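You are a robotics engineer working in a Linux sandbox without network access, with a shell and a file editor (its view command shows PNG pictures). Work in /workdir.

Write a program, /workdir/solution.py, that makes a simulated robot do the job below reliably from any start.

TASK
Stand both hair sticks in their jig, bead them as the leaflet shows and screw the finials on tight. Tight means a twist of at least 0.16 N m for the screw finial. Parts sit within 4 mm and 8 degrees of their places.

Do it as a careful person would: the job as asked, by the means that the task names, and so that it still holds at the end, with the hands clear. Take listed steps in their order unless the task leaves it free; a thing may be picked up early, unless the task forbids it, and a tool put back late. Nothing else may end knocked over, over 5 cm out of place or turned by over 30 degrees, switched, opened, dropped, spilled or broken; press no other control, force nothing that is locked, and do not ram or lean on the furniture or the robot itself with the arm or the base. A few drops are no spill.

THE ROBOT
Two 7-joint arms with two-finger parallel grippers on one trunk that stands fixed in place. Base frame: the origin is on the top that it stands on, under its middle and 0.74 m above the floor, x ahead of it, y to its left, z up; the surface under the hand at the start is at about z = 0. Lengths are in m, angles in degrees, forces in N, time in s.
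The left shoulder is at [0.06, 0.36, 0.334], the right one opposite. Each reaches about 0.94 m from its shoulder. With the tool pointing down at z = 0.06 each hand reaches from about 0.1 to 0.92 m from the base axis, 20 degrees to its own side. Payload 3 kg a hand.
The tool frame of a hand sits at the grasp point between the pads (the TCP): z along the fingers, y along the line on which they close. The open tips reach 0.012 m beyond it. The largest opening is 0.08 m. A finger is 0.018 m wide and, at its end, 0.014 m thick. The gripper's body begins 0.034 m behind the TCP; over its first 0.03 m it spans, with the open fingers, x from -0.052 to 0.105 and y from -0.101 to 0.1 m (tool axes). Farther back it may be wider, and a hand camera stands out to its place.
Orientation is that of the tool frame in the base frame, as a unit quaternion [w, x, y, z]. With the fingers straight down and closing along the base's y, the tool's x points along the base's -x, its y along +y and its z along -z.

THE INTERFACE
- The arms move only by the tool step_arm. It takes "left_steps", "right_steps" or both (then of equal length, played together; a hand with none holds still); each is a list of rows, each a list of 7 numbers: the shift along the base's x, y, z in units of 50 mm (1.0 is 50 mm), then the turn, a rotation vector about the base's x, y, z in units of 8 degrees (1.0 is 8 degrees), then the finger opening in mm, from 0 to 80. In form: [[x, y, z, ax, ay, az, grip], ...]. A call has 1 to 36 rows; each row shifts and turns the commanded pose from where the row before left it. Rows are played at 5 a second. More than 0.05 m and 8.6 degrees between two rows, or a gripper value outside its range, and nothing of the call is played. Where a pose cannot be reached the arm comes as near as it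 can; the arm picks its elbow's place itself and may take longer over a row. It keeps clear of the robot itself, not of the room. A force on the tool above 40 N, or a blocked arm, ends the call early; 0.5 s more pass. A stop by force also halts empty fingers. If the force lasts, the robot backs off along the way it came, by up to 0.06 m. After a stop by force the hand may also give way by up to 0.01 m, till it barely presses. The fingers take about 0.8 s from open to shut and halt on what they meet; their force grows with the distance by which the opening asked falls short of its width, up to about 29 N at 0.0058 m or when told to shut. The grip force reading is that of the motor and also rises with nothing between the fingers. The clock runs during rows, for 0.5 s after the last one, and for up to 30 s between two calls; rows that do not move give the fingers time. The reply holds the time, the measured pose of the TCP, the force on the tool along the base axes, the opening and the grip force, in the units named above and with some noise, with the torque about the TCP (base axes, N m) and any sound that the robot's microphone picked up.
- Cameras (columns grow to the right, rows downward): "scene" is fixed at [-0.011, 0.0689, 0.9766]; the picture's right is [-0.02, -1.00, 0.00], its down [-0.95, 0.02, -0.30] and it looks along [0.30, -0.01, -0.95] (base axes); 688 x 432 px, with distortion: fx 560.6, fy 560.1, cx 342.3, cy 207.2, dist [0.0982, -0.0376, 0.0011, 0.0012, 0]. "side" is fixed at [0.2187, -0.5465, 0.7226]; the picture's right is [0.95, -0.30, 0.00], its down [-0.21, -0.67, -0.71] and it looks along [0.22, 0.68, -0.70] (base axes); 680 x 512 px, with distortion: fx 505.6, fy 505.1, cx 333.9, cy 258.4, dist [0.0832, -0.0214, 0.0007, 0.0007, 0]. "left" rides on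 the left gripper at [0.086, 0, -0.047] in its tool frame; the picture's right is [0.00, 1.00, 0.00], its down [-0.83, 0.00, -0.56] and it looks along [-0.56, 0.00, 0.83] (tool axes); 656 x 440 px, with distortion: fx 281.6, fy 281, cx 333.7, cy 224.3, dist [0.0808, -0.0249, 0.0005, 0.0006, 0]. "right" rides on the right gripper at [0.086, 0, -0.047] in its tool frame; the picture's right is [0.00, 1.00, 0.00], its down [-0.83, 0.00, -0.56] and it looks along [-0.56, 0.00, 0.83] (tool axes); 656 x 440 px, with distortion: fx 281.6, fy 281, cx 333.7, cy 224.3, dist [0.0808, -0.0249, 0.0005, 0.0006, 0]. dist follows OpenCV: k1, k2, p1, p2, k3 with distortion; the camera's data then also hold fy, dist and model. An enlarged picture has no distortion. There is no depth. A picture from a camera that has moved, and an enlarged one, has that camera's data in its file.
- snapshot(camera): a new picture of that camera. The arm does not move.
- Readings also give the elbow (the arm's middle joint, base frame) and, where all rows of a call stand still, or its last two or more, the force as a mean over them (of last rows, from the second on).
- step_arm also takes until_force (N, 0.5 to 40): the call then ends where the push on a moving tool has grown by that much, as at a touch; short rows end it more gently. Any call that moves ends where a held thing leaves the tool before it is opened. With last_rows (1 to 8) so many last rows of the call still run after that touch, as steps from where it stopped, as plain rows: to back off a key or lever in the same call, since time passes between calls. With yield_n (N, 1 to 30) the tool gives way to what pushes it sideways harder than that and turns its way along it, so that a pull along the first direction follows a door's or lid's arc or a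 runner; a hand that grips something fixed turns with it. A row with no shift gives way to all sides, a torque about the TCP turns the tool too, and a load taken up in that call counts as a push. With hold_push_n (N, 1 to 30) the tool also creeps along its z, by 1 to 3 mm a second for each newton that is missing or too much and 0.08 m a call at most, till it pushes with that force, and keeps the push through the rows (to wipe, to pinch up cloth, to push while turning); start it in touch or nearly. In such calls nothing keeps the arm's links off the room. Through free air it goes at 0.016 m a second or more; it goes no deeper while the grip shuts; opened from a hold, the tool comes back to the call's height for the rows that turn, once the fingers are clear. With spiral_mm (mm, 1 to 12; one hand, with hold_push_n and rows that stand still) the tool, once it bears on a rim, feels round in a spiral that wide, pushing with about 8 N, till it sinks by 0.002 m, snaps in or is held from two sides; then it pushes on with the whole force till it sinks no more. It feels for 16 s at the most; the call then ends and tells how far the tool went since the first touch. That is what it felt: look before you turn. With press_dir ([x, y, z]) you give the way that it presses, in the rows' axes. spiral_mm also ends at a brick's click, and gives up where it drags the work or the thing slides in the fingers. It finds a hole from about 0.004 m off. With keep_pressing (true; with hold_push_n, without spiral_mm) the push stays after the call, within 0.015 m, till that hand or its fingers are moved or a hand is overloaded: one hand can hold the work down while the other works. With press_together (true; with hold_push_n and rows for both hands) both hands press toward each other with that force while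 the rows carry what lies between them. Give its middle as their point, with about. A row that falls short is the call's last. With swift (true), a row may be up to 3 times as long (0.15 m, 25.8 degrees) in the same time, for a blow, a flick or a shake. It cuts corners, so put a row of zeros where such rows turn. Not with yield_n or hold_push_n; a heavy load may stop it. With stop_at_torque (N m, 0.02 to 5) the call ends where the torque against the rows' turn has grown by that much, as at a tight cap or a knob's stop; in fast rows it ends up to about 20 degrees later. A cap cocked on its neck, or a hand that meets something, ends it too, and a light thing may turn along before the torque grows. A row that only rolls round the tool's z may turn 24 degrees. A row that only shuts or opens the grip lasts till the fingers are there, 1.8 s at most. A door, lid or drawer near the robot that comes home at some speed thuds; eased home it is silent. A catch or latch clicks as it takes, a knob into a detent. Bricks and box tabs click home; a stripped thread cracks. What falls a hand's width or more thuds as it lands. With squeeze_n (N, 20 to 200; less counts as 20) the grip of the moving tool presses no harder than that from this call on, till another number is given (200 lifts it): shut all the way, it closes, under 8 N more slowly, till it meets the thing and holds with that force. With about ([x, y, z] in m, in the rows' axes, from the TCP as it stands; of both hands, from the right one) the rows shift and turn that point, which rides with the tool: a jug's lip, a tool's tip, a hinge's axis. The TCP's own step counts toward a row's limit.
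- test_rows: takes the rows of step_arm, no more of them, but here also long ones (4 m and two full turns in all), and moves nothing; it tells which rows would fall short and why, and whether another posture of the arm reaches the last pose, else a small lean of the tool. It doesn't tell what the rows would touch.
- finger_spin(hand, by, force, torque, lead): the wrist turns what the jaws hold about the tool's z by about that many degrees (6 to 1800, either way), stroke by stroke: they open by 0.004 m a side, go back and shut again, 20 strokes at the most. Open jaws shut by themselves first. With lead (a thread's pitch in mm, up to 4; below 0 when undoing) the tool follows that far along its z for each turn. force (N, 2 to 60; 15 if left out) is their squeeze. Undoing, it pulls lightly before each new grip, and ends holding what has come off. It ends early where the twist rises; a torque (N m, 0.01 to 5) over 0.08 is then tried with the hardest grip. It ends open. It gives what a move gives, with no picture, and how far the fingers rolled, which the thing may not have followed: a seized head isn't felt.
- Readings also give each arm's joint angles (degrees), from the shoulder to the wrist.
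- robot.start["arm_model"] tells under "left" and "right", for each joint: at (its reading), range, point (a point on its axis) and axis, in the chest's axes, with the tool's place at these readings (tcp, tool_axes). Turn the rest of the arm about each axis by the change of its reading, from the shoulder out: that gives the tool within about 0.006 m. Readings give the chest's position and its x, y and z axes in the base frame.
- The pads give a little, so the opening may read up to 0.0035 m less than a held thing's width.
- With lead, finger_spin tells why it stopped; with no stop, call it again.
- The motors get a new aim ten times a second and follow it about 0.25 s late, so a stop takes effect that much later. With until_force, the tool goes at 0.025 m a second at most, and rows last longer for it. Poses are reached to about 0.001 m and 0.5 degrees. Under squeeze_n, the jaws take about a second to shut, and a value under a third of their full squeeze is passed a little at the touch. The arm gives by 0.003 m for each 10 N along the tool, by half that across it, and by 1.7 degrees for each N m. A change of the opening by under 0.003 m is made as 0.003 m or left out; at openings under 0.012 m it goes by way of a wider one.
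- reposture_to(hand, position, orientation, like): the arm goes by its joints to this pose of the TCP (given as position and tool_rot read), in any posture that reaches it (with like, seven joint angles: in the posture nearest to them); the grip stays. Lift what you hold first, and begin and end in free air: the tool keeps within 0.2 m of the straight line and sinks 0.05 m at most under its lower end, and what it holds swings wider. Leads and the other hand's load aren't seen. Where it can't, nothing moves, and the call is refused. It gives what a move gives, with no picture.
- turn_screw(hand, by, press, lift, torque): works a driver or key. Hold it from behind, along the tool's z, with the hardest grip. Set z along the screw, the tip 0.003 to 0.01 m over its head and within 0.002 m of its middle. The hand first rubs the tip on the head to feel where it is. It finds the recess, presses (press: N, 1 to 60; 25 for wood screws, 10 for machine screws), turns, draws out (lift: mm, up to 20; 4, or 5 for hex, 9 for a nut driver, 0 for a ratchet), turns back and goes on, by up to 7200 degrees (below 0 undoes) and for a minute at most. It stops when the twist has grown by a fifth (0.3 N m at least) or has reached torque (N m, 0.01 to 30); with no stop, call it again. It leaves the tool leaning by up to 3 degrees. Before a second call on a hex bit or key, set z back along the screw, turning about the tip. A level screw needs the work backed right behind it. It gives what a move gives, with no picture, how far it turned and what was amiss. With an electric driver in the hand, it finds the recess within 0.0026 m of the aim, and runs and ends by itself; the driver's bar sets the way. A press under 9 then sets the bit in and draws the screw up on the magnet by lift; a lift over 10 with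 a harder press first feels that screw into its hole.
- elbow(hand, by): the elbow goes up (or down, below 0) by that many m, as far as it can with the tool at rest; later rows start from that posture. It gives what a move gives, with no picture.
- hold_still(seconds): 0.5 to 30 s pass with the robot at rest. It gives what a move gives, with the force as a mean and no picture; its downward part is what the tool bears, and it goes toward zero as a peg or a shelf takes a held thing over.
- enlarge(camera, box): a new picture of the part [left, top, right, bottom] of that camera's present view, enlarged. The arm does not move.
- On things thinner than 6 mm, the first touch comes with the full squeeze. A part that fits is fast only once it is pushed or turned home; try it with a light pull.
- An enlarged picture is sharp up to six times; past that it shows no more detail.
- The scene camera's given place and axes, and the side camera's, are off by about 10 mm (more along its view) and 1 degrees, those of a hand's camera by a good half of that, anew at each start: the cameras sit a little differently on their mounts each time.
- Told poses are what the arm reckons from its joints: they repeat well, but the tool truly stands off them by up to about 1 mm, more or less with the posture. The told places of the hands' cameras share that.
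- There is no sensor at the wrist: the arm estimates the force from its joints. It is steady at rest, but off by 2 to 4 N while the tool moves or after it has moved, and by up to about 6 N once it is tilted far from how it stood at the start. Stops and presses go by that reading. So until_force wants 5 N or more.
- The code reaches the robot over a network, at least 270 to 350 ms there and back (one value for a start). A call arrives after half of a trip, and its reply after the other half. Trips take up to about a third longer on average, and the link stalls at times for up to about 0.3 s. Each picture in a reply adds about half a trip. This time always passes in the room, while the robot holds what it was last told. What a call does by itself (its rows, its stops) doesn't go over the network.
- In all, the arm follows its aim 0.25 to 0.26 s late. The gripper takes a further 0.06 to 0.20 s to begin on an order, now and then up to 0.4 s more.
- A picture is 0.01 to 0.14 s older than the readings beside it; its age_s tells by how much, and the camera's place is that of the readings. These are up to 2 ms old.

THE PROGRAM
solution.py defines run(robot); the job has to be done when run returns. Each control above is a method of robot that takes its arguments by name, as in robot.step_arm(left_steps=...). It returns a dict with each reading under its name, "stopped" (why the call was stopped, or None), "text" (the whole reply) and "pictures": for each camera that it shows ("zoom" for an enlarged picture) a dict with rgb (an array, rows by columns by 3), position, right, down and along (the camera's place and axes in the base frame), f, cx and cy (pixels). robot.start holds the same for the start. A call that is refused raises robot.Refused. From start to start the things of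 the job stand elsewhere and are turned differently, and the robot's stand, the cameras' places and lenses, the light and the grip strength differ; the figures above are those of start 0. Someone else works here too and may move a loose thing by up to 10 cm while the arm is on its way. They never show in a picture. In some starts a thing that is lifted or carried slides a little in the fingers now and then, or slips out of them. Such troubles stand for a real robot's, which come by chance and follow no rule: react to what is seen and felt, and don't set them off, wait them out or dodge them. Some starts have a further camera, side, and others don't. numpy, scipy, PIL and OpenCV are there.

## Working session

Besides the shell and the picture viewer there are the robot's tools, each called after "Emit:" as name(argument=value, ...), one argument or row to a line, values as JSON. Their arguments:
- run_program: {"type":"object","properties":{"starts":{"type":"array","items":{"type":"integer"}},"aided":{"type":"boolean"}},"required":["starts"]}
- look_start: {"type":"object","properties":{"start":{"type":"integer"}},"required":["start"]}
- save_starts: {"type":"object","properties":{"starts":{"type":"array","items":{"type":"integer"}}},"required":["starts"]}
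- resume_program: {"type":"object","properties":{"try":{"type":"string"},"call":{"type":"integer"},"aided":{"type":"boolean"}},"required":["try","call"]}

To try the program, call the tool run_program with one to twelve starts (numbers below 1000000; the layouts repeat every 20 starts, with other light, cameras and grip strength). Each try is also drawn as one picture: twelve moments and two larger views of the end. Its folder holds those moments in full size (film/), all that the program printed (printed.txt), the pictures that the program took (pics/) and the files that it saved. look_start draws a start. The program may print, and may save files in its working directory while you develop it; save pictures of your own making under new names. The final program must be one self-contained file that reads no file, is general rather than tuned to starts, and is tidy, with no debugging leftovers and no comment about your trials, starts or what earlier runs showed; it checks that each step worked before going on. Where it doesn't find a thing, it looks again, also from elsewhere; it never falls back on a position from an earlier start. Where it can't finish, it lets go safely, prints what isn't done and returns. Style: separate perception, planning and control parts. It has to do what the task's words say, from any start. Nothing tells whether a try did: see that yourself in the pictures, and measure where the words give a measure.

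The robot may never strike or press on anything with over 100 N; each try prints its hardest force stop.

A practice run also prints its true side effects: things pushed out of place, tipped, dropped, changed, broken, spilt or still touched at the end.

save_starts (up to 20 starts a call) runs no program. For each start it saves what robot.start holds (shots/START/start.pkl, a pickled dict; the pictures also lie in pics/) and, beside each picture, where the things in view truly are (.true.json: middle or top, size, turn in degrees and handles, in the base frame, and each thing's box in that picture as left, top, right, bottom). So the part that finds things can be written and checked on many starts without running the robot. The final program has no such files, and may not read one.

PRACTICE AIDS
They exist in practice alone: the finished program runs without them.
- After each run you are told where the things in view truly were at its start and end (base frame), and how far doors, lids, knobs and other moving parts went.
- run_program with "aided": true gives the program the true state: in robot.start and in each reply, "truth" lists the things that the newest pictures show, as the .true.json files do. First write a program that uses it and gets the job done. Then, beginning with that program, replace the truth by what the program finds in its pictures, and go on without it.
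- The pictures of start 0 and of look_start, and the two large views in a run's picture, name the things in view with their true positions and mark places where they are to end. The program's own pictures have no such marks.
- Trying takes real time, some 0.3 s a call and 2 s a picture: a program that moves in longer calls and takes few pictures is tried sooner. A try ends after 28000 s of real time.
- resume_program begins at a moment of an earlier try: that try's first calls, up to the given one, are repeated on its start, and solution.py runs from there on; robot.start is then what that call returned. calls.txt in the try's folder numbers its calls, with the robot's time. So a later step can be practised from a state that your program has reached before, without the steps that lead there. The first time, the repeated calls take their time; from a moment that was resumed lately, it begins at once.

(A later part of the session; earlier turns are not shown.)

```bash
cd /workdir; cat src/a_head.py src/b_geometry.py src/c_kit.py src/d_view.py src/e_search.py
```

```text
"""Stand two hair sticks in their jig, bead them as the leaflet shows and screw the finials on."""
import copy
import itertools
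from dataclasses import dataclass
from functools import cached_property

import cv2
import numpy as np
from scipy.spatial.distance import cdist
from scipy.spatial.transform import Rotation

SIDES = ("left", "right")
OTHER = {"left": "right", "right": "left"}


# ======================================================================================
# Geometry
# ======================================================================================

EX, EY, UP = np.eye(3)
ORIGIN = np.zeros(3)
MM = 0.001


def unit(v):
    v = np.asarray(v, float)
    return v / np.linalg.norm(v, axis=-1, keepdims=True)


def turn(axis, degrees):
    return Rotation.from_rotvec(unit(axis) * np.radians(degrees)).as_matrix()


def rotvec(rot):
    return Rotation.from_matrix(rot).as_rotvec()


def angle_between(a, b):
    return float(np.degrees(np.arccos(np.clip(unit(a) @ unit(b), -1, 1))))


def turn_onto(a, b):
    """The smallest rotation that takes direction a to direction b."""
    axis = np.cross(unit(a), unit(b))
    return turn(axis, angle_between(a, b)) if np.linalg.norm(axis) > 1e-9 else np.eye(3)


def wrap(degrees, period=360.0):
    return (degrees + period / 2) % period - period / 2


class Pose:
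    """A rigid transform; `a @ b` chains two poses, `a(points)` moves points."""

    def __init__(self, p=(0, 0, 0), rot=None):
        self.p = np.array(p, float)
        self.rot = np.eye(3) if rot is None else np.array(rot, float)

    @staticmethod
    def flat(x, y, yaw, z=0.0):
        return Pose((x, y, z), turn(UP, yaw))

    @staticmethod
    def small(twist):
        """From a shift in mm and a rotation vector in degrees."""
        twist = np.asarray(twist, float)
        return Pose(twist[:3] * MM, Rotation.from_rotvec(np.radians(twist[3:])).as_matrix())

    def __matmul__(self, other):
        return Pose(self.p + self.rot @ other.p, self.rot @ other.rot)

    def __call__(self, points):
        return np.asarray(points, float) @ self.rot.T + self.p

    def inverse(self):
        return Pose(-self.rot.T @ self.p, self.rot.T)

    def shifted(self, step):
        return Pose(self.p + step, self.rot)

    def turned(self, rot, about=None):
        about = self.p if about is None else about
        return Pose(about + rot @ (self.p - about), rot @ self.rot)

    def toward(self, other, share):
        spin = Rotation.from_rotvec(share * rotvec(other.rot @ self.rot.T)).as_matrix()
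        return Pose(self.p + share * (other.p - self.p), spin @ self.rot)

    def gap(self, other):
        """Distance in m and angle in degrees to another pose."""
        return (float(np.linalg.norm(other.p - self.p)),
                float(np.degrees(np.linalg.norm(rotvec(other.rot @ self.rot.T)))))

    @property
    def twist(self):
        """The shift in mm and the rotation vector in degrees."""
        return np.r_[self.p / MM, np.degrees(rotvec(self.rot))]

    @property
    def x(self):
        return self.rot[:, 0]

    @property
    def y(self):
        return self.rot[:, 1]

    @property
    def z(self):
        return self.rot[:, 2]

    @property
    def yaw(self):
        return float(np.degrees(np.arctan2(self.rot[1, 0], self.rot[0, 0])))


def orthonormal(columns):
    u, _, vt = np.linalg.svd(np.array(columns, float).T)
    return u @ vt


# ======================================================================================
# The kit: sizes of its parts and the order that the leaflet gives
# ======================================================================================

# Jig frame: x along the block, z up from the table.
JIG_LENGTH, JIG_WIDTH, JIG_HEIGHT = 150 * MM, 56 * MM, 66 * MM
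SLOT_PITCH, SLOT_LENGTH, SLOT_WIDTH = 80 * MM, 9 * MM, 6 * MM

# Bead board frame: y along its longer side.
BOARD_WIDTH, BOARD_LENGTH, BOARD_HEIGHT = 150 * MM, 190 * MM, 12 * MM
PEG_HEIGHT = 20 * MM
PEGS = np.array([(x, y, 0) for x in (-50, 0, 50) for y in (-72, -24, 24, 72)]) * MM + UP * PEG_HEIGHT

# Stick rest frame: x along the sticks, toward their rods.
REST_LENGTH, REST_WIDTH, REST_HEIGHT = 150 * MM, 100 * MM, 8 * MM
RAIL_HEIGHT = 22 * MM

# Stick frame: z from the blade's tip to the rod's end, x across the blade's width.
STICK_LENGTH, COLLAR_TOP = 184 * MM, 115 * MM
LYING_STICKS = [Pose((-75.5 * MM, y, 24.5 * MM), np.array([EY, UP, EX]).T) for y in (-25 * MM, 25 * MM)]

# Leaflet frame: origin in the middle of its front foot line, x to the reader's right.
LEAFLET_WIDTH, LEAFLET_DEPTH, LEAFLET_HEIGHT, LEAFLET_LEAN = 0.42, 0.195, 0.265, 30.0


# ======================================================================================
# Perception: pictures
# ======================================================================================

WOOD_CHROMA = np.float32([0.25, -0.40])


class View:
    """A picture with its lens and the pose of its camera (x right, y down, z along).

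    A hand camera's view also has the tool's pose, and boxes in the tool's frame that hide things.
    """

    def __init__(self, picture):
        self.rgb = np.asarray(picture["rgb"])
        self.height, self.width = self.rgb.shape[:2]
        self.pose = Pose(picture["position"],
                         orthonormal([picture["right"], picture["down"], picture["along"]]))
        self.tool, self.boxes = Pose(), np.zeros((0, 2, 3))
        self.f = np.array([picture["f"], picture.get("fy", picture["f"])], float)
        self.centre = np.array([picture["cx"], picture["cy"]], float)
        self.dist = np.array(picture.get("dist", np.zeros(5)), float)
        self.smooth = cv2.GaussianBlur(self.rgb.astype(np.float32), (0, 0), 0.8)

    def from_tool(self):
        """The same view with the tool's frame as its world."""
        view = copy.copy(self)
        view.pose, view.tool = self.tool.inverse() @ self.pose, Pose()
        return view

    @cached_property
    def logs(self):
        """Log colours, balanced on the grey of the table."""
        logs = np.log(self.smooth + 8)
        tint = (logs - logs[..., 1:2])[::4, ::4].reshape(-1, 3)
        grey = tint[abs(tint).max(1) < 0.18]
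        return logs - (np.median(grey, 0) if len(grey) > 0.05 * len(tint) else 0)

    @cached_property
    def light(self):
        return np.ascontiguousarray(self.logs[..., 1])

    @cached_property
    def chroma(self):
        """Log red over green and log blue over green."""
        return np.ascontiguousarray(self.logs[..., ::2] - self.logs[..., 1:2])

    @cached_property
    def warm(self):
        red, blue = self.chroma.transpose(2, 0, 1)
        return np.clip((red - blue - 0.18) / 0.2, 0, 1)

    @cached_property
    def unlike_wood(self):
        return np.clip(np.linalg.norm(self.chroma - WOOD_CHROMA, axis=-1) / 0.5, 0, 1)

    def slopes(self, blur):
        """The products xx, xy and yy of the colours' slopes, at a blur given in pixels."""
        blur = max(blur, 1.0)
        soft = cv2.GaussianBlur(self.smooth, (0, 0), blur)
        dx, dy = (cv2.Sobel(soft, -1, *order) * (blur / 3.2) for order in ((1, 0), (0, 1)))
        return np.float32(np.stack([(dx * dx).sum(-1), (dx * dy).sum(-1), (dy * dy).sum(-1)], -1))

    def hides(self, points):
        """Which points lie behind the hand."""
        eye, local = self.tool.inverse()(self.pose.p), self.tool.inverse()(points)
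        cuts = (self.boxes - eye) / (local - eye + 1e-12)[:, None, None]
        enter, leave = cuts.min(2).max(-1), cuts.max(2).min(-1)
        return ((enter < leave) & (enter < 1) & (leave > 0)).any(-1)

    def project(self, points):
        local = self.pose.inverse()(points)
        depth = np.maximum(local[..., 2], 1e-4)
        x, y = local[..., 0] / depth, local[..., 1] / depth
        k1, k2, p1, p2, k3 = self.dist
        r2 = np.minimum(x * x + y * y, 2.5)
        radial = 1 + r2 * (k1 + r2 * (k2 + r2 * k3))
        bent = np.stack([x * radial + 2 * p1 * x * y + p2 * (r2 + 2 * x * x),
                         y * radial + p1 * (r2 + 2 * y * y) + 2 * p2 * x * y], -1)
        return bent * self.f + self.centre

    def rays(self, pixels):
        pixels = np.asarray(pixels, float)
        plain = ((pixels - self.centre) / self.f).reshape(-1, 1, 2)
        plain = cv2.undistortPoints(plain, np.eye(3), self.dist).reshape(pixels.shape)
        return unit(np.concatenate([plain, np.ones(plain.shape[:-1] + (1,))], -1) @ self.pose.rot.T)

    def at_height(self, pixels, z):
        rays = self.rays(pixels)
        return self.pose.p + rays * ((z - self.pose.p[2]) / rays[..., 2:])

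    def inside(self, pixels, margin=0):
        return ((pixels[..., 0] >= margin) & (pixels[..., 0] <= self.width - 1 - margin)
                & (pixels[..., 1] >= margin) & (pixels[..., 1] <= self.height - 1 - margin))

    def scale(self, point):
        """Pixels per metre at a point."""
        return self.f[0] / max(float((np.asarray(point) - self.pose.p) @ self.pose.z), 1e-3)


def sample(image, pixels):
    """Bilinear values of an image at an array of pixel positions."""
    flat = np.asarray(pixels, np.float32).reshape(-1, 2)
    pad = -len(flat) % 1024
    grid = np.concatenate([flat, np.zeros((pad, 2), np.float32)]).reshape(-1, 1024, 2)
    values = cv2.remap(image, grid, None, cv2.INTER_LINEAR, borderMode=cv2.BORDER_REPLICATE)
    values = values.reshape((-1,) + image.shape[2:])[:len(flat)]
    return values.reshape(pixels.shape[:-1] + image.shape[2:])


# ======================================================================================
# Perception: searching a picture for the jig, the bead board, the stick rest and the leaflet
# ======================================================================================

def area_points(length, width, z, step=14 * MM):
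    xs = np.linspace(-length / 2, length / 2, int(length / step) + 1)
    ys = np.linspace(-width / 2, width / 2, int(width / step) + 1)
    return np.array([(x, y, z) for x in xs for y in ys])


def border_points(length, width, z, step=14 * MM):
    points = area_points(length, width, z, step)
    return points[(abs(points[:, 0]) > length / 2 - 1e-6) | (abs(points[:, 1]) > width / 2 - 1e-6)]


class Probe:
    """Reads a view's colour cues at the points of a thing, for many flat poses at once."""

    def __init__(self, view, poses):
        self.view = view
        self.poses = poses

    def read(self, image, points):
        x, y, yaw = self.poses.T[:, :, None]
        c, s = np.cos(np.radians(yaw)), np.sin(np.radians(yaw))
        px, py, pz = np.asarray(points).T
        world = np.stack([x + c * px - s * py, y + s * px + c * py, 0 * x + pz], -1)
        pixels = self.view.project(world)
        return sample(image, pixels) * self.view.inside(pixels)

    def warm(self, points):
        return self.read(self.view.warm, points)

    def darker(self, points, *neighbours):
        """0 to 1 for each point: how much darker it is than all its neighbours."""
        around = np.min([self.read(self.view.light, beside) for beside in neighbours], 0)
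        here = self.read(self.view.light, points)
        return np.clip((around - here) / 0.4, 0, 1) * (here > 0)

    def plate(self, length, width, height):
        """-1 to 1: wood inside the outline of a block and none round it."""
        inner = np.concatenate([area_points(length - 8 * MM, width - 8 * MM, height),
                                border_points(length - 8 * MM, width - 8 * MM, height)])
        outer = border_points(length + 12 * MM, width + 12 * MM, 0.0)
        round_it = np.minimum(self.warm(outer), self.warm(outer + UP * height))
        return self.warm(inner).mean(-1) - round_it.mean(-1)


def jig_score(probe):
    slots = np.array([(side * SLOT_PITCH / 2, 0, JIG_HEIGHT) for side in (-1, 1)])
    dark = probe.darker(slots, *(slots + 11 * MM * way for way in (EX, -EX, EY, -EY)))
    return 0.7 * probe.plate(JIG_LENGTH, JIG_WIDTH, JIG_HEIGHT) + 0.3 * dark.mean(-1)


def board_score(probe):
    beads = np.sort(probe.read(probe.view.unlike_wood, PEGS + 7 * MM * UP), -1)[:, -3:]
    return 0.85 * probe.plate(BOARD_WIDTH, BOARD_LENGTH, BOARD_HEIGHT) + 0.15 * beads.mean(-1)


def rest_score(probe):
    blades = np.array([(x, y, 26) for x in range(-66, 30, 12) for y in (-25, 25)]) * MM
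    dark = probe.darker(blades, blades + 12 * MM * EY, blades - 12 * MM * EY)
    return 0.7 * probe.plate(REST_LENGTH, REST_WIDTH, REST_HEIGHT) + 0.3 * dark.mean(-1)


def on_leaflet(marks):
    """Points of the leaflet's frame from places on its sheet (mm right of the middle, mm up)."""
    across, up = np.array(marks, float).T * MM
    lean = np.radians(LEAFLET_LEAN)
    return np.stack([across, up * np.sin(lean), 6 * MM + up * np.cos(lean)], -1)


def leaflet_score(probe):
    drawings = on_leaflet([(140, 65), (157, 65), (175, 65), (-133, 128), (-56, 125), (24, 125), (-83, 34)])
    blank = on_leaflet([(157, 35), (157, 95), (80, 15), (80, 120), (-55, 70), (-110, 70), (0, 70)])
    foot = [(x, 0) for x in range(-190, 191, 38)]
    edge = probe.darker(on_leaflet(np.add(foot, (0, -9))), on_leaflet(np.add(foot, (0, 12))))
    return 0.7 * (probe.warm(drawings).mean(-1) - probe.warm(blank).mean(-1)) + 0.3 * edge.mean(-1)


# For each thing: its score, a wood-coloured point of it, and the turns to try first.
SEARCHES = {"jig": (jig_score, UP * JIG_HEIGHT, range(0, 180, 12)),
            "board": (board_score, UP * BOARD_HEIGHT, range(0, 180, 12)),
            "rest": (rest_score, UP * REST_HEIGHT, range(0, 180, 12)),
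            "leaflet": (leaflet_score, on_leaflet([(157, 65)])[0], range(-126, -53, 2))}


def search(view, name, near=None, radius=0.15):
    """Where a view may show the named thing: (score, pose) pairs, the best first."""
    score, anchor, yaws = SEARCHES[name]
    spots = area_points(0.7, 2.0, anchor[2], 10 * MM) + 0.35 * EX
    pixels = view.project(spots)
    spots = spots[view.inside(pixels) & (sample(view.warm, pixels) > 0.5)]
    poses = np.concatenate([np.c_[(spots - turn(UP, yaw) @ anchor)[:, :2], np.full(len(spots), yaw)]
                            for yaw in yaws])
    if near is not None:
        poses = poses[np.linalg.norm(poses[:, :2] - near[:2], axis=1) < radius]
    if not len(poses):
        return []
    scores = np.concatenate([score(Probe(view, part)) for part in np.array_split(poses, len(poses) // 4000 + 1)])
    steps = np.array(list(itertools.product(range(-2, 3), repeat=3)), float)
    found = []
    for _ in range(5):
        seed = poses[np.argmax(scores)]
        scores[np.linalg.norm(poses[:, :2] - seed[:2], axis=1) < 0.03] = -1
        best = np.array([seed, seed + (0, 0, 180)])
        for size in (4.0, 2.0, 1.0):
            tried = (best[:, None] + steps * (size * MM, size * MM, size)).reshape(-1, 3)
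            values = score(Probe(view, tried))
            best = tried[np.argsort(-values)[:4]]
        found.append((float(values.max()), Pose.flat(*best[0])))
    return sorted(found, key=lambda pair: -pair[0])
```

```bash
cd /workdir; cat src/f_fit.py src/g_shapes.py src/ga_eye.py
```

```text
# ======================================================================================
# Perception: fitting the outline of a known shape to the edges in pictures
# ======================================================================================

@dataclass
class Fit:
    """A shape's pose, and the share of its outline that lies on edges."""
    pose: Pose
    support: float


def outline_in(view, shape, pose):
    """The points and tangents (shape frame) of the part of a shape's outline that a view shows."""
    points, tangents = shape.outline(pose.inverse()(view.pose.p))
    placed = pose(points)
    shown = view.inside(view.project(placed), 4) & ~view.hides(placed)
    return points[shown], tangents[shown]


def pixels_and_normals(view, points, tangents):
    pixels = view.project(points)
    along = view.project(points + 1e-4 * tangents) - pixels
    return pixels, unit(along[..., ::-1] * (1, -1) + 1e-9)


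def nearest_edges(view, pixels, normals, reach):
    """For each pixel: how far along its normal a clear edge lies, and whether there is one."""
    step = 0.5
    offsets = np.arange(-reach - 1, reach + 1 + step / 2, step)
    lines = pixels[:, None] + offsets[:, None] * normals[:, None]
    along = (normals[:, ::-1] * (1, -1))[:, None]
    colours = np.mean([sample(view.smooth, lines + shift * along) for shift in (-1.5, 0, 1.5)], 0)
    slope = np.linalg.norm(colours[:, 2:] - colours[:, :-2], axis=-1) / (2 * step)
    before, here, after = slope[:, :-2], slope[:, 1:-1], slope[:, 2:]
    offsets = offsets[2:-2]
    peaks = here * ((here > before) & (here >= after))
    pick = np.arange(len(pixels)), np.argmax(peaks * np.exp(-0.5 * (offsets / reach) ** 2), 1)
    bend = np.minimum(before[pick] - 2 * here[pick] + after[pick], -1e-6)
    return offsets[pick[1]] + step * np.clip(0.5 * (before[pick] - after[pick]) / bend, -1, 1), peaks[pick] > 3.0


def nudged(pose, twist, pivot):
    """A pose moved along and turned about its own axes, which pass through the pivot."""
    move = Pose.small(twist)
    return pose @ move.shifted(pivot - move.rot @ pivot)


def fit_outline(sightings, guess, spread, pivot=ORIGIN, reaches=(8, 5, 3, 2)):
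    """Moves a shape till its outline lies on the edges of all views.

    `sightings` pairs each view with the shape as it shows there. `spread` tells how far the pose
    may be from the guess: mm along and degrees about the shape's own axes.
    """
    stiffness = np.diag(1 / np.maximum(spread, 1e-3) ** 2)
    twist = np.zeros(6)
    support = 0.0
    for reach in reaches:
        pose = nudged(guess, twist, pivot)
        matches, count = [], 0
        for view, shape in sightings:
            points, tangents = outline_in(view, shape, pose)
            if len(points):
                pixels, normals = pixels_and_normals(view, pose(points), tangents @ pose.rot.T)
                offsets, clear = nearest_edges(view, pixels, normals, reach)
                matches.append((view, points[clear], (pixels + offsets[:, None] * normals)[clear], normals[clear]))
                count += len(points)
        if sum(len(match[1]) for match in matches) < 8:
            return Fit(guess, 0.0)

        def misses(tried):
            moved = nudged(guess, tried, pivot)
            return np.concatenate([((view.project(moved(points)) - edges) * normals).sum(1)
                                   for view, points, edges, normals in matches])

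        for _ in range(3):
            now = misses(twist)
            jacobian = np.stack([(misses(twist + 1e-3 * axis) - now) / 1e-3 for axis in np.eye(6)], 1)
            weighted = jacobian.T / (1 + (now / max(0.5, reach / 4)) ** 2)
            twist = twist - np.linalg.solve(weighted @ jacobian + stiffness, weighted @ now + stiffness @ twist)
        support = np.sum(abs(misses(twist)) < 1.2) / count
    return Fit(nudged(guess, twist, pivot), float(support))


def grid(*spans):
    """All twists (mm, degrees) on a grid; each span is (axis, half range, step)."""
    axes = [np.linspace(-half, half, 2 * int(np.ceil(half / step)) + 1) for _, half, step in spans]
    twists = np.zeros((int(np.prod([len(axis) for axis in axes])), 6))
    twists[:, [span[0] for span in spans]] = np.stack(np.meshgrid(*axes), -1).reshape(len(twists), -1)
    return twists


def scan(sightings, guess, twists, blur, pivot=ORIGIN):
    """The pose, among small moves of the guess, whose outline meets the most edges."""
    rots = guess.rot @ Rotation.from_rotvec(np.radians(twists[:, 3:])).as_matrix()
    places = guess(twists[:, :3] * MM + pivot) - rots @ pivot
    scores = np.zeros(len(twists))
    for view, shape in sightings:
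        points, tangents = outline_in(view, shape, guess)
        if not len(points):
            continue
        slopes = view.slopes(blur * MM * view.scale(guess(points.mean(0))))
        for part in np.array_split(np.arange(len(twists)), len(twists) // 3000 + 1):
            moved = points @ rots[part].transpose(0, 2, 1) + places[part, None]
            pixels, normals = pixels_and_normals(view, moved, tangents @ rots[part].transpose(0, 2, 1))
            xx, xy, yy = np.moveaxis(sample(slopes, pixels), -1, 0)
            across = xx * normals[..., 0] ** 2 + 2 * xy * normals[..., 0] * normals[..., 1] + yy * normals[..., 1] ** 2
            clear = np.sqrt(np.maximum(across, 0)) - np.sqrt(np.maximum(xx + yy - across, 0))
            scores[part] += (np.maximum(clear, 0) / (abs(clear) + 20) * view.inside(pixels)).sum(1)
    return nudged(guess, twists[np.argmax(scores)], pivot)


# ======================================================================================
# Perception: the shapes that are fitted
# ======================================================================================

class Wire:
    """Straight edges, given in mm by their two ends, that show from wherever they are looked at."""

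    def __init__(self, edges, step=0.8):
        points, tangents = [], []
        for first, last in np.array(edges, float):
            count = int(np.linalg.norm(last - first) / step) + 1
            points += list(np.linspace(first, last, 2 * count + 1)[1::2] * MM)
            tangents += [unit(last - first)] * count
        self.points, self.tangents = np.array(points), np.array(tangents)

    def outline(self, eye):
        return self.points, self.tangents


class Solid:
    """A body made of convex pieces, each given in mm by points on its surface."""

    def __init__(self, *pieces, step=1.0, wire=None):
        self.pieces = [np.array(piece, float) * MM for piece in pieces]
        self.step, self.wire = step * MM, wire

    def outline(self, eye):
        facing = turn_onto(np.concatenate(self.pieces).mean(0) - eye, UP)

        def flattened(points):
            local = (points - eye) @ facing.T
            return np.float32(1000 * local[:, :2] / np.maximum(local[:, 2:], 1e-3))

        loops = [piece[cv2.convexHull(flattened(piece), returnPoints=False)[:, 0]] for piece in self.pieces]
        found = [self.wire.outline(eye)] if self.wire else []
        for loop in loops:
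            sides = np.roll(loop, -1, 0) - loop
            lengths = np.linalg.norm(sides, axis=1)
            marks = np.arange(self.step / 2, lengths.sum(), self.step)
            side = np.searchsorted(np.cumsum(lengths), marks)
            tangents = unit(sides[side])
            points = loop[side] + tangents * (marks - np.cumsum(lengths)[side] + lengths[side])[:, None]
            free = np.ones(len(points), bool)
            for other in loops:
                if other is not loop:
                    border = flattened(other)
                    free &= [cv2.pointPolygonTest(border, tuple(map(float, spot)), True) < -2
                             for spot in flattened(points)]
            found.append((points[free], tangents[free]))
        return tuple(np.concatenate(column) for column in zip(*found))


def turned(profile, sides=72):
    """Points on a surface of revolution, from (height, radius) pairs."""
    angles = np.linspace(0, 2 * np.pi, sides, endpoint=False)
    return [(radius * np.cos(a), radius * np.sin(a), z) for z, radius in profile for a in angles]


# The edges of a finger's dark pad that the hand camera sees; y counts outward from its face.
PAD_EDGES = np.array([[(6.67, 1.05, 10.23), (7.29, 8.02, 9.93)], [(8.80, 9.44, -5.46), (8.69, 9.51, 6.53)],
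                      [(-8.75, 1.00, -6.48), (-8.81, 7.01, -6.60)], [(-8.85, 0.06, -5.84), (-8.76, -0.03, -0.54)],
                      [(-8.92, 0.04, 5.00), (-8.70, 0.04, 7.49)], [(-6.04, 0.08, 10.93), (-3.07, 0.06, 11.19)]])


def pads(opening, fingers=(-1, 1)):
    """The pads in the tool's frame, at an opening in mm."""
    return Wire(np.concatenate([(PAD_EDGES + (0, opening / 2, 0)) * (1, finger, 1) for finger in fingers]))


def hand_boxes(opening):
    """Corners (tool frame) of boxes round the parts of the hand that can hide things from its camera."""
    half = opening / 2
    finger = [((-9, half + 0.5, -7), (9, half + 15, 11.5)), ((-10.5, half + 7, -40), (10.5, half + 27, -6))]
    boxes = [np.array(box) * (1, side, 1) for box in finger for side in (-1, 1)]
    return np.array(boxes + [((-31, -100, -90), (31, 100, -38))]) * MM


def ring(height, radius, sides=36):
    corners = np.array(turned([(height, radius)], sides))
    return list(zip(corners, np.roll(corners, -1, 0)))


def rectangle(x, length, width, z, corner=0.0):
    """The four sides of a level rectangle, each cut short by `corner` at its ends."""
    a, b = length / 2, width / 2
    return ([[(x - a + corner, y, z), (x + a - corner, y, z)] for y in (-b, b)]
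            + [[(x + end, corner - b, z), (x + end, b - corner, z)] for end in (-a, a)])


def blade_section(height, width):
    corner = np.array([(np.cos(a), np.sin(a)) for a in np.radians([0, 30, 60, 90])]) * 0.6
    return [(i * (width / 2 - 0.6 + x), j * (1.9 + y), height) for x, y in corner for i in (-1, 1) for j in (-1, 1)]


def bead_shape(height, waist, end, round_sides=False):
    """A bead standing on its foot: radius at its waist and at its ends, and the rims of its top."""
    levels = np.linspace(-1, 1, 21)
    radii = np.sqrt(waist ** 2 - (levels * height / 2) ** 2) if round_sides else waist - (waist - end) * levels ** 2
    rims = ring(height, 3.46) + ([] if round_sides else ring(height, end))
    return Solid(turned(zip((levels + 1) * height / 2, radii)), step=0.5, wire=Wire(rims))


BLADE = blade_section(0, 3.0) + blade_section(14, 7.8) + blade_section(109, 7.8)
COLLAR = turned([(109, 4.5), (112, 5.75), (115, 6.0)], 48)
ROD = turned([(115, 2.0), (182.8, 2.0), (184, 1.0)], 32)
STICK_SHAPE = Solid(BLADE, COLLAR, ROD)
JIG_SHAPE = Wire(rectangle(0, 149.55, 55.7, 0, 3) + rectangle(-40, 9.37, 6.3, 0, 1) + rectangle(40, 9.37, 6.3, 0, 1), 1.5)
SLOT_SHAPE = Wire(rectangle(0, 9.37, 6.3, 0, 1), 0.3)
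PART_SHAPES = {"round": bead_shape(15, 8.98, 4.97, round_sides=True),
               "barrel": bead_shape(16.1, 7.5, 6.0),
               "spacer": bead_shape(8.1, 7.98, 6.2),
               "finial": Solid(turned([(0, 6.5), (3, 9.5), (13, 9.5), (19, 5.0)], 12), step=0.5,
                               wire=Wire(ring(19, 5.0, 12)))}


# ======================================================================================
# Perception: a hand's camera
# ======================================================================================

TOLD_MOUNT = Pose((0.0858, 0, -0.0474), turn(EY, -34.22) @ turn(UP, 90))


class Eye:
    """Takes a hand camera's pictures and places them by where the camera truly sits on the hand."""

    def __init__(self, robot, hand):
        self.robot, self.hand = robot, hand
        self.lens = View(robot.start["pictures"][hand.side])
        self.offset = self.lens.pose.p - (hand.pose @ TOLD_MOUNT).p
        self.mount = TOLD_MOUNT
        self.calibrated = False

    def placed(self, picture):
        view = View(picture)
        view.tool = view.pose.shifted(-self.offset) @ TOLD_MOUNT.inverse()
        view.pose = view.tool @ self.mount
        view.boxes = hand_boxes(self.hand.opening)
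        return view

    def look(self):
        return self.placed(self.robot.snapshot(camera=self.hand.side)["pictures"][self.hand.side])

    def zoom(self, points, margin=0.0):
        """An enlarged picture that holds the given points and a margin round them."""
        self.lens.pose = self.hand.pose @ self.mount
        corners = np.array(list(itertools.product((-margin, margin), repeat=3)))
        pixels = self.lens.project((np.atleast_2d(points)[:, None] + corners).reshape(-1, 3))
        size = np.array([self.lens.width, self.lens.height], float)
        pixels = np.clip(pixels, 0, size)
        half = size * np.clip((np.ptp(pixels, axis=0) / size).max(), 1 / 6, 1) / 2
        middle = np.clip((pixels.min(0) + pixels.max(0)) / 2, half, size - half)
        box = [int(round(v)) for v in (*(middle - half), *(middle + half))]
        return self.placed(self.robot.enlarge(camera=self.hand.side, box=box)["pictures"]["zoom"])

    def sight_pads(self, view, fingers):
        view = view.from_tool()
        view.boxes = view.boxes[:0]
        return view, pads(min(self.hand.opening, 80.0), fingers)

    def find_pads(self):
        """Roughly places the camera on the hand, by both pads in one picture."""
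        self.mount = TOLD_MOUNT
        sightings = [self.sight_pads(self.zoom(self.hand.pose(pads(self.hand.opening).points), 14 * MM), (-1, 1))]
        rough = scan(sightings, Pose(), grid((0, 16, 1.3), (1, 16, 1.3), (2, 16, 1.3)), blur=0.7)
        fit = fit_outline(sightings, rough, (3, 3, 3, 0.3, 0.3, 0.3), reaches=(5, 3, 2))
        self.mount = fit.pose.inverse() @ self.mount

    def study_pads(self):
        """A close picture of each pad."""
        return [self.sight_pads(self.zoom(self.hand.pose(pads(self.hand.opening, [finger]).points), 4 * MM), [finger])
                for finger in (-1, 1)]

    def settle_mount(self, sightings):
        """Finely places the camera on the hand, by close pictures of the pads at several openings."""
        fit = fit_outline(sightings, Pose(), (3, 3, 3, 1.5, 1.5, 1.5), reaches=(14, 9, 5, 3, 2))
        self.mount = fit.pose.inverse() @ self.mount
        self.calibrated = fit.support > 0.8
        return fit
```

```bash
cd /workdir; cat src/h_arm.py src/i_planner.py src/k_control.py
```

```text
# ======================================================================================
# Planning: the arms' kinematics and the room they may use
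# ======================================================================================

# Balls (x, y, z, radius in the tool frame) that cover the wrist, the palm, its rear box and the camera.
HAND_BALLS = MM * np.array(
    [(0, 0, z, 48) for z in (-225, -195, -165, -140)] + [(0, 62, -132, 32), (0, -85, -112, 20)]
    + [(0, y, -86, 28) for y in np.linspace(-76, 76, 7)]
    + [(x, y, -46, 12) for x in (-8, 8) for y in np.linspace(-90, 90, 14)]
    + [(-43, y, z, 11.5) for y in (-7, 7) for z in (-53, -72)]
    + [(55, 0, -84, 12), (94, 0, -64, 27)])
BASE_BALLS = MM * np.array([(0, 0, 10, 74), (0, 0, 55, 68), (0, 0, 100, 62), (0, 0, 145, 60), (0, 0, 190, 60),
                            (0, 0, 240, 68), (-40, -45, 0, 55), (-40, 45, 0, 55), (-70, 0, 30, 70)])
NO_LOAD = np.zeros((0, 4))


class ArmModel:
    """Kinematics of one arm, for many joint vectors (degrees) at once."""

    def __init__(self, model, chest):
        self.home = np.array(model["at"], float)
        self.low, self.high = np.array(model["range"], float).T
        self.points = chest(model["point"])
        self.axes = unit(np.array(model["axis"], float) @ chest.rot.T)
        self.home_tool = chest @ Pose(model["tcp"], orthonormal(model["tool_axes"]))
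        self.cross = np.array([np.cross(np.eye(3), axis) for axis in self.axes])

    def links(self, joints):
        """Rotation and shift of each of the seven links, from the model's own posture."""
        angles = np.radians(np.atleast_2d(joints) - self.home)[:, :, None, None]
        spins = np.eye(3) + np.sin(angles) * self.cross + (1 - np.cos(angles)) * (self.cross @ self.cross)
        offsets = self.points - np.einsum("nkij,kj->nki", spins, self.points)
        rots, shifts = [spins[:, 0]], [offsets[:, 0]]
        for k in range(1, 7):
            shifts.append(shifts[-1] + np.einsum("nij,nj->ni", rots[-1], offsets[:, k]))
            rots.append(rots[-1] @ spins[:, k])
        return np.stack(rots, 1), np.stack(shifts, 1)

    def tools(self, joints):
        rots, shifts = self.links(joints)
        return shifts[:, 6] + rots[:, 6] @ self.home_tool.p, rots[:, 6] @ self.home_tool.rot

    def tool(self, joints):
        place, rot = self.tools(joints)
        return Pose(place[0], rot[0])

    def margin(self, joints):
        """Degrees left to the nearest joint limit."""
        return np.minimum(joints - self.low, self.high - joints).min(-1)

    def solve(self, place, rot, seeds, rounds=40, keep=1.0):
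        """Joints near each seed that put the tool at a pose, and which of them get there."""
        joints = np.array(np.atleast_2d(seeds), float)
        low, high = self.low + keep, self.high - keep
        for _ in range(rounds):
            rots, shifts = self.links(joints)
            now = shifts[:, 6] + rots[:, 6] @ self.home_tool.p
            spin = Rotation.from_matrix(rot @ (rots[:, 6] @ self.home_tool.rot).transpose(0, 2, 1))
            error = np.concatenate([place - now, 0.3 * spin.as_rotvec()], 1)
            miss = np.linalg.norm(error, axis=1)
            if miss.max() < 1e-4:
                break
            axes = np.einsum("nkij,kj->nki", rots, self.axes)
            arms = now[:, None] - shifts - np.einsum("nkij,kj->nki", rots, self.points)
            jacobian = np.concatenate([np.cross(axes, arms), 0.3 * axes], 2)
            for _ in range(2):
                gram = jacobian.transpose(0, 2, 1) @ jacobian + (1e-5 + 0.02 * miss)[:, None, None] * np.eye(6)
                step = (jacobian @ np.linalg.solve(gram, error[:, :, None]))[:, :, 0]
                stuck = ((joints <= low) & (step < 0)) | ((joints >= high) & (step > 0))
                jacobian = jacobian * ~stuck[:, :, None]
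            step = np.degrees(step)
            step *= np.minimum(1, 30 / (abs(step).max(1, keepdims=True) + 1e-9))
            joints = np.clip(joints + step, low, high)
        return joints, miss < 5e-4

    def postures(self, pose, count=120):
        """A spread of the joint vectors that reach a pose."""
        shares = np.random.default_rng(0).uniform(0.1, 0.9, (count, 7))
        joints, reached = self.solve(pose.p, pose.rot, self.low + shares * (self.high - self.low))
        return joints[reached]

    @cached_property
    def body(self):
        """Balls that cover the arm: the link (-1 for the base), centre and radius of each."""
        shoulder, elbow, wrist = self.points[[1, 3, 4]]
        upper = shoulder + 0.316 * unit(self.points[2] - shoulder)
        lower = elbow + (wrist - elbow) - self.axes[4] * ((wrist - elbow) @ self.axes[4])
        foot = shoulder * (1, 1, 0)
        balls = [(-1, foot + (x, y, z), radius) for x, y, z, radius in BASE_BALLS]
        balls += [(1, shoulder + side * self.axes[1], 0.068) for side in (-0.065, 0, 0.065)]
        balls += [(2, shoulder + share * (upper - shoulder), 0.07) for share in (0.3, 0.55, 0.8)]
        balls += [(2, elbow + side * self.axes[3], 0.065) for side in (-0.055, 0, 0.055)]
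        balls += [(4, lower + share * (wrist - lower), 0.068) for share in (0.2, 0.4, 0.6, 0.8)]
        balls += [(4, wrist + side * self.axes[5], 0.058) for side in (-0.065, 0, 0.065)]
        balls += [(6, self.home_tool(ball[:3]), ball[3]) for ball in HAND_BALLS]
        return tuple(np.array(column) for column in zip(*balls))

    def balls(self, joints, load=NO_LOAD):
        """Centres and radii of the arm's balls and of those that ride in the tool's frame."""
        link, centre, radius = self.body
        link = np.r_[link, np.full(len(load), 6)]
        centre = np.r_[centre, self.home_tool(load[:, :3])]
        rots, shifts = self.links(joints)
        moved = np.einsum("nkij,kj->nki", rots[:, link], centre) + shifts[:, link]
        return np.where(link[:, None] < 0, centre, moved), np.r_[radius, load[:, 3]], link


class Room:
    """What the arms keep clear of: convex solids, each given by its faces."""

    def __init__(self):
        self.solids = {}
        self.put_box("table", Pose(), (-2, -2, -1), (2, 2, 0))
        self.put_box("mast foot", Pose(), (-0.06, -0.06, 0), (0.06, 0.06, 0.08))
        self.put_box("mast plate", Pose(), (-0.14, -0.04, 0), (0.085, 0.04, 0.13))
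        self.put_box("mast", Pose(), (-0.17, -0.045, 0), (0.0, 0.045, 1.0))

    def put_box(self, name, pose, low, high):
        normals = np.r_[pose.rot.T, -pose.rot.T]
        self.solids[name] = normals, normals @ pose.p + np.r_[high, -np.array(low, float)]

    def put_easel(self, name, pose, width):
        """A card that leans back from its front foot line, which runs along the pose's x."""
        self.put_box(name, pose, (-width / 2, 0, 0), (width / 2, LEAFLET_DEPTH, LEAFLET_HEIGHT))
        normals, offsets = self.solids[name]
        face = pose.rot @ turn(EX, -LEAFLET_LEAN) @ -EY
        self.solids[name] = np.r_[normals, [face]], np.r_[offsets, face @ pose.p]

    def distance(self, points):
        return np.min([(points @ normals.T - offsets).max(-1) for normals, offsets in self.solids.values()], 0)


BARRED = 100.0


def tool_pose(place, heading, tilt):
    """A tool that points down, leaning by `tilt` so that its fingers point toward `heading`.

    Its camera is on the side opposite the heading: below the palm at a positive tilt and above
    it at a negative one. The fingers close level and across the heading.
    """
    return Pose(place, turn(UP, heading) @ turn(EY, -tilt) @ np.diag([-1.0, 1.0, -1.0]))


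def finger_balls(opening):
    reach = opening * MM / 2
    return np.array([(0, side * (reach + out), z, 0.012) for side in (-1, 1)
                     for out, z in ((0.006, 0.001), (0.015, -0.022))])


@dataclass
class Choice:
    """One way to do a stretch of work: the arm, its posture at the first pose, and the cost."""
    cost: float
    side: str
    index: int
    joints: np.ndarray


class Planner:
    """Picks postures and joint paths that keep off the room, the other arm and the joint limits."""

    RESTING = np.array([0.0, -40.0, 0.0, 115.0, 0.0, 105.0, 0.0])

    def __init__(self, start):
        chest = Pose(start["chest position"], orthonormal(start["chest axes"]))
        self.arms = {side: ArmModel(start["arm_model"][side], chest) for side in SIDES}
        self.room = Room()
        self.random = np.random.default_rng(0)

    def clearance(self, side, joints, other_joints, load=NO_LOAD):
        centres, radii, link = self.arms[side].balls(joints, load)
        moving, root, tip = link >= 2, link <= 1, link >= 4
        tip[np.flatnonzero(tip)[:3]] = False
        gaps = (self.room.distance(centres[:, moving]) - radii[moving]).min(1)
        own = np.linalg.norm(centres[:, tip, None] - centres[:, None, root], axis=-1)
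        gaps = np.minimum(gaps, (own - radii[tip, None] - radii[root]).min((1, 2)) - 0.018)
        others, other_radii, _ = self.arms[OTHER[side]].balls(other_joints, finger_balls(80))
        apart = cdist(centres[:, moving].reshape(-1, 3), others[0]).reshape(len(centres), -1, len(other_radii))
        return np.minimum(gaps, (apart - radii[moving, None] - other_radii).min((1, 2)) - 0.018)

    def strain(self, side, joints, other_joints):
        """What speaks against each posture: nearness to limits, to full stretch and to things."""
        arm = self.arms[side]
        margins = np.minimum(joints - arm.low, arm.high - joints)
        margins[:, 3] = np.minimum(margins[:, 3], joints[:, 3] - 30)
        gaps = self.clearance(side, joints, other_joints)
        strain = (np.clip(1 - margins / 28, 0, None) ** 2).sum(1) * 2 + np.clip(1 - gaps / 0.04, 0, None) ** 2
        return strain + BARRED * ((margins.min(1) < 2) | (gaps < 2 * MM))

    def choose(self, side, options, joints, other_joints, extra=None, seeds=16):
        """The best of several equally long lists of poses, or None if the arm can follow none."""
        arm = self.arms[side]
        places = np.array([[pose.p for pose in option] for option in options])
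        rots = np.array([[pose.rot for pose in option] for option in options])
        extra = np.zeros(len(options)) if extra is None else np.asarray(extra, float)
        index = np.repeat(np.arange(len(options)), seeds)
        tried = self.random.normal(self.RESTING, (60, 35, 55, 25, 55, 35, 90), (len(index), 7))
        tried[::seeds] = joints
        best = None
        for _ in range(3):
            first, good = arm.solve(places[index, 0], rots[index, 0], np.clip(tried, arm.low, arm.high), keep=4)
            index, first = index[good], first[good]
            if not len(index):
                break
            later, strain = first, self.strain(side, first, other_joints)
            for k in range(1, places.shape[1]):
                later, good = arm.solve(places[index, k], rots[index, k], later, rounds=12, keep=2.5)
                strain = np.maximum(strain, self.strain(side, later, other_joints) + BARRED * ~good)
            travel = abs(first - joints) @ (1, 1, 1, 1, 1, 1, 0.4) / 900
            unusual = abs(first[:, 2]) / 300 + abs(first[:, 4]) / 900
            costs = strain + travel + unusual + extra[index]
            order = np.argsort(costs)[:8]
            if costs[order[0]] < BARRED and (best is None or costs[order[0]] < best.cost):
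                best = Choice(float(costs[order[0]]), side, int(index[order[0]]), first[order[0]])
            index = np.repeat(index[order], 12)
            tried = np.repeat(first[order], 12, 0) + self.random.normal(0, 22, (len(index), 7))
        return best

    def path(self, side, start, goal, other_joints, load):
        """Postures to pass on straight joint moves from start to goal, or None."""
        arm = self.arms[side]
        ends = self.clearance(side, np.array([start, goal]), other_joints, load)

        def free(a, b, need_a, need_b):
            share = np.linspace(0, 1, int(abs(b - a).max() / 3) + 2)
            run = abs(b - a).max() * MM / 3
            need = np.minimum(0.025, np.minimum(need_a + share * run, need_b + (1 - share) * run))
            return np.all(self.clearance(side, a + share[:, None] * (b - a), other_joints, load) >= need)

        first, last = ends - 3 * MM
        if free(start, goal, first, last):
            return [goal]
        for spread, count in ((12, 1), (25, 1), (20, 2), (40, 2), (55, 2)):
            shares = np.arange(1, count + 1)[:, None] / (count + 1)
            vias = start + shares * (goal - start) + self.random.normal(0, spread, (300, count, 7))
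            vias += self.random.uniform(0, 0.8, (300, 1, 1)) * (self.RESTING - vias) * (0, 1, 1, 1, 1, 1, 0)
            vias = np.clip(vias, arm.low + 4, arm.high - 4)
            gaps = self.clearance(side, vias.reshape(-1, 7), other_joints, load).reshape(-1, count).min(1)
            routes = [np.r_[[start], via, [goal]] for via in vias[gaps > 0.03]]
            routes.sort(key=lambda route: np.linalg.norm(np.diff(route, axis=0), axis=1).sum())
            needs = [first] + [1.0] * count + [last]
            for route in routes[:60]:
                if all(free(route[k], route[k + 1], needs[k], needs[k + 1]) for k in range(count + 1)):
                    return list(route[1:])
        return None


# ======================================================================================
# Control: one hand's moves, grip and camera
# ======================================================================================

class Trouble(Exception):
    """A step that did not work."""


class Hand:
    """Moves one arm. All hands share one dict of the newest readings."""

    def __init__(self, robot, side, readings, planner):
        self.robot, self.side, self.readings, self.planner = robot, side, readings, planner
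        self.arm = planner.arms[side]
        self.grip = 80.0
        self.load = NO_LOAD
        self.aim = self.pose
        self.eye = Eye(robot, self)

    @property
    def pose(self):
        w, x, y, z = self.readings[self.side + "_tool_rot"]
        return Pose(self.readings[self.side + "_position"], Rotation.from_quat([x, y, z, w]).as_matrix())

    @property
    def joints(self):
        return np.array(self.readings[self.side + "_joint angles"], float)

    @property
    def other_joints(self):
        return np.array(self.readings[OTHER[self.side] + "_joint angles"], float)

    @property
    def opening(self):
        return self.readings[self.side + "_grip_width"] / MM

    @property
    def force(self):
        return np.array(self.readings[self.side + "_wrist_force"], float)

    def call(self, method, **arguments):
        try:
            reply = getattr(self.robot, method)(**arguments)
        except self.robot.Refused as refusal:
            raise Trouble(f"{method} was refused: {refusal}") from None
        self.readings.update(reply)
        return reply

    def play(self, rows, **options):
        return self.call("step_arm", **{self.side + "_steps": rows}, **options)

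    def row(self, shift=(0, 0, 0), spin=(0, 0, 0)):
        return [*(float(v) / 0.05 for v in shift), *(float(np.degrees(v)) / 8 for v in spin), float(self.grip)]

    def glide(self, target, stride=0.03, rest=1, **options):
        """Move along a straight line. Returns why the move stopped early, or None."""
        distance, angle = self.aim.gap(target)
        count = int(max(1, np.ceil(distance / stride), np.ceil(angle / 7)))
        rows = [self.row((target.p - self.aim.p) / count, rotvec(target.rot @ self.aim.rot.T) / count)] * count
        rows += [self.row()] * rest
        for first in range(0, len(rows), 36):
            stopped = self.play(rows[first:first + 36], **options)["stopped"]
            if stopped:
                self.aim = self.pose
                return stopped
        self.aim = target
        distance, angle = self.pose.gap(target)
        if distance > 6 * MM or angle > 3:
            self.aim = self.pose
            return "it fell short"
        return None

    def reach(self, target, **options):
        stopped = self.glide(target, **options)
        if stopped:
            raise Trouble(f"the {self.side} hand did not get there: {stopped}")

    def set_grip(self, opening, **options):
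        self.grip = opening
        return self.play([self.row()] * 3, **options)

    def travel(self, joints, target=None):
        """Go through free air to a posture, in joint moves short enough to be foreseen."""
        load = np.r_[finger_balls(self.opening), self.load]
        route = self.planner.path(self.side, self.joints, joints, self.other_joints, load)
        if route is None:
            raise Trouble(f"the {self.side} arm has no free way")
        hops, last = [], self.joints
        for via in route:
            count = int(np.ceil((abs(via - last) / (50, 40, 50, 50, 70, 70, 130)).max() + 1e-9))
            hops += [last + (via - last) * k / count for k in range(1, count + 1)]
            last = via
        for hop in hops:
            pose = target if target is not None and hop is hops[-1] else self.arm.tool(hop)
            x, y, z, w = Rotation.from_matrix(pose.rot).as_quat().tolist()
            reply = self.call("reposture_to", hand=self.side, position=pose.p.tolist(),
                              orientation=[w, x, y, z], like=hop.tolist())
            self.aim = pose
            if reply["stopped"] or self.pose.gap(pose)[0] > 0.01:
                self.aim = self.pose
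                raise Trouble(f"the {self.side} arm was stopped on its way: {reply['stopped']}")

    def choose(self, options, extra=None):
        return self.planner.choose(self.side, options, self.joints, self.other_joints, extra)

    def go(self, options, extra=None):
        """Travel to the first pose of the best option, and return that option's index."""
        choice = self.choose(options, extra)
        if choice is None:
            raise Trouble(f"the {self.side} arm cannot reach there")
        self.travel(choice.joints, options[choice.index][0])
        return choice.index

    def calibrate(self):
        """Find where the camera sits on the hand, by looking at the empty fingers."""
        self.set_grip(24)
        self.eye.find_pads()
        sightings = self.eye.study_pads()
        self.set_grip(80)
        return self.eye.settle_mount(sightings + self.eye.study_pads())
```

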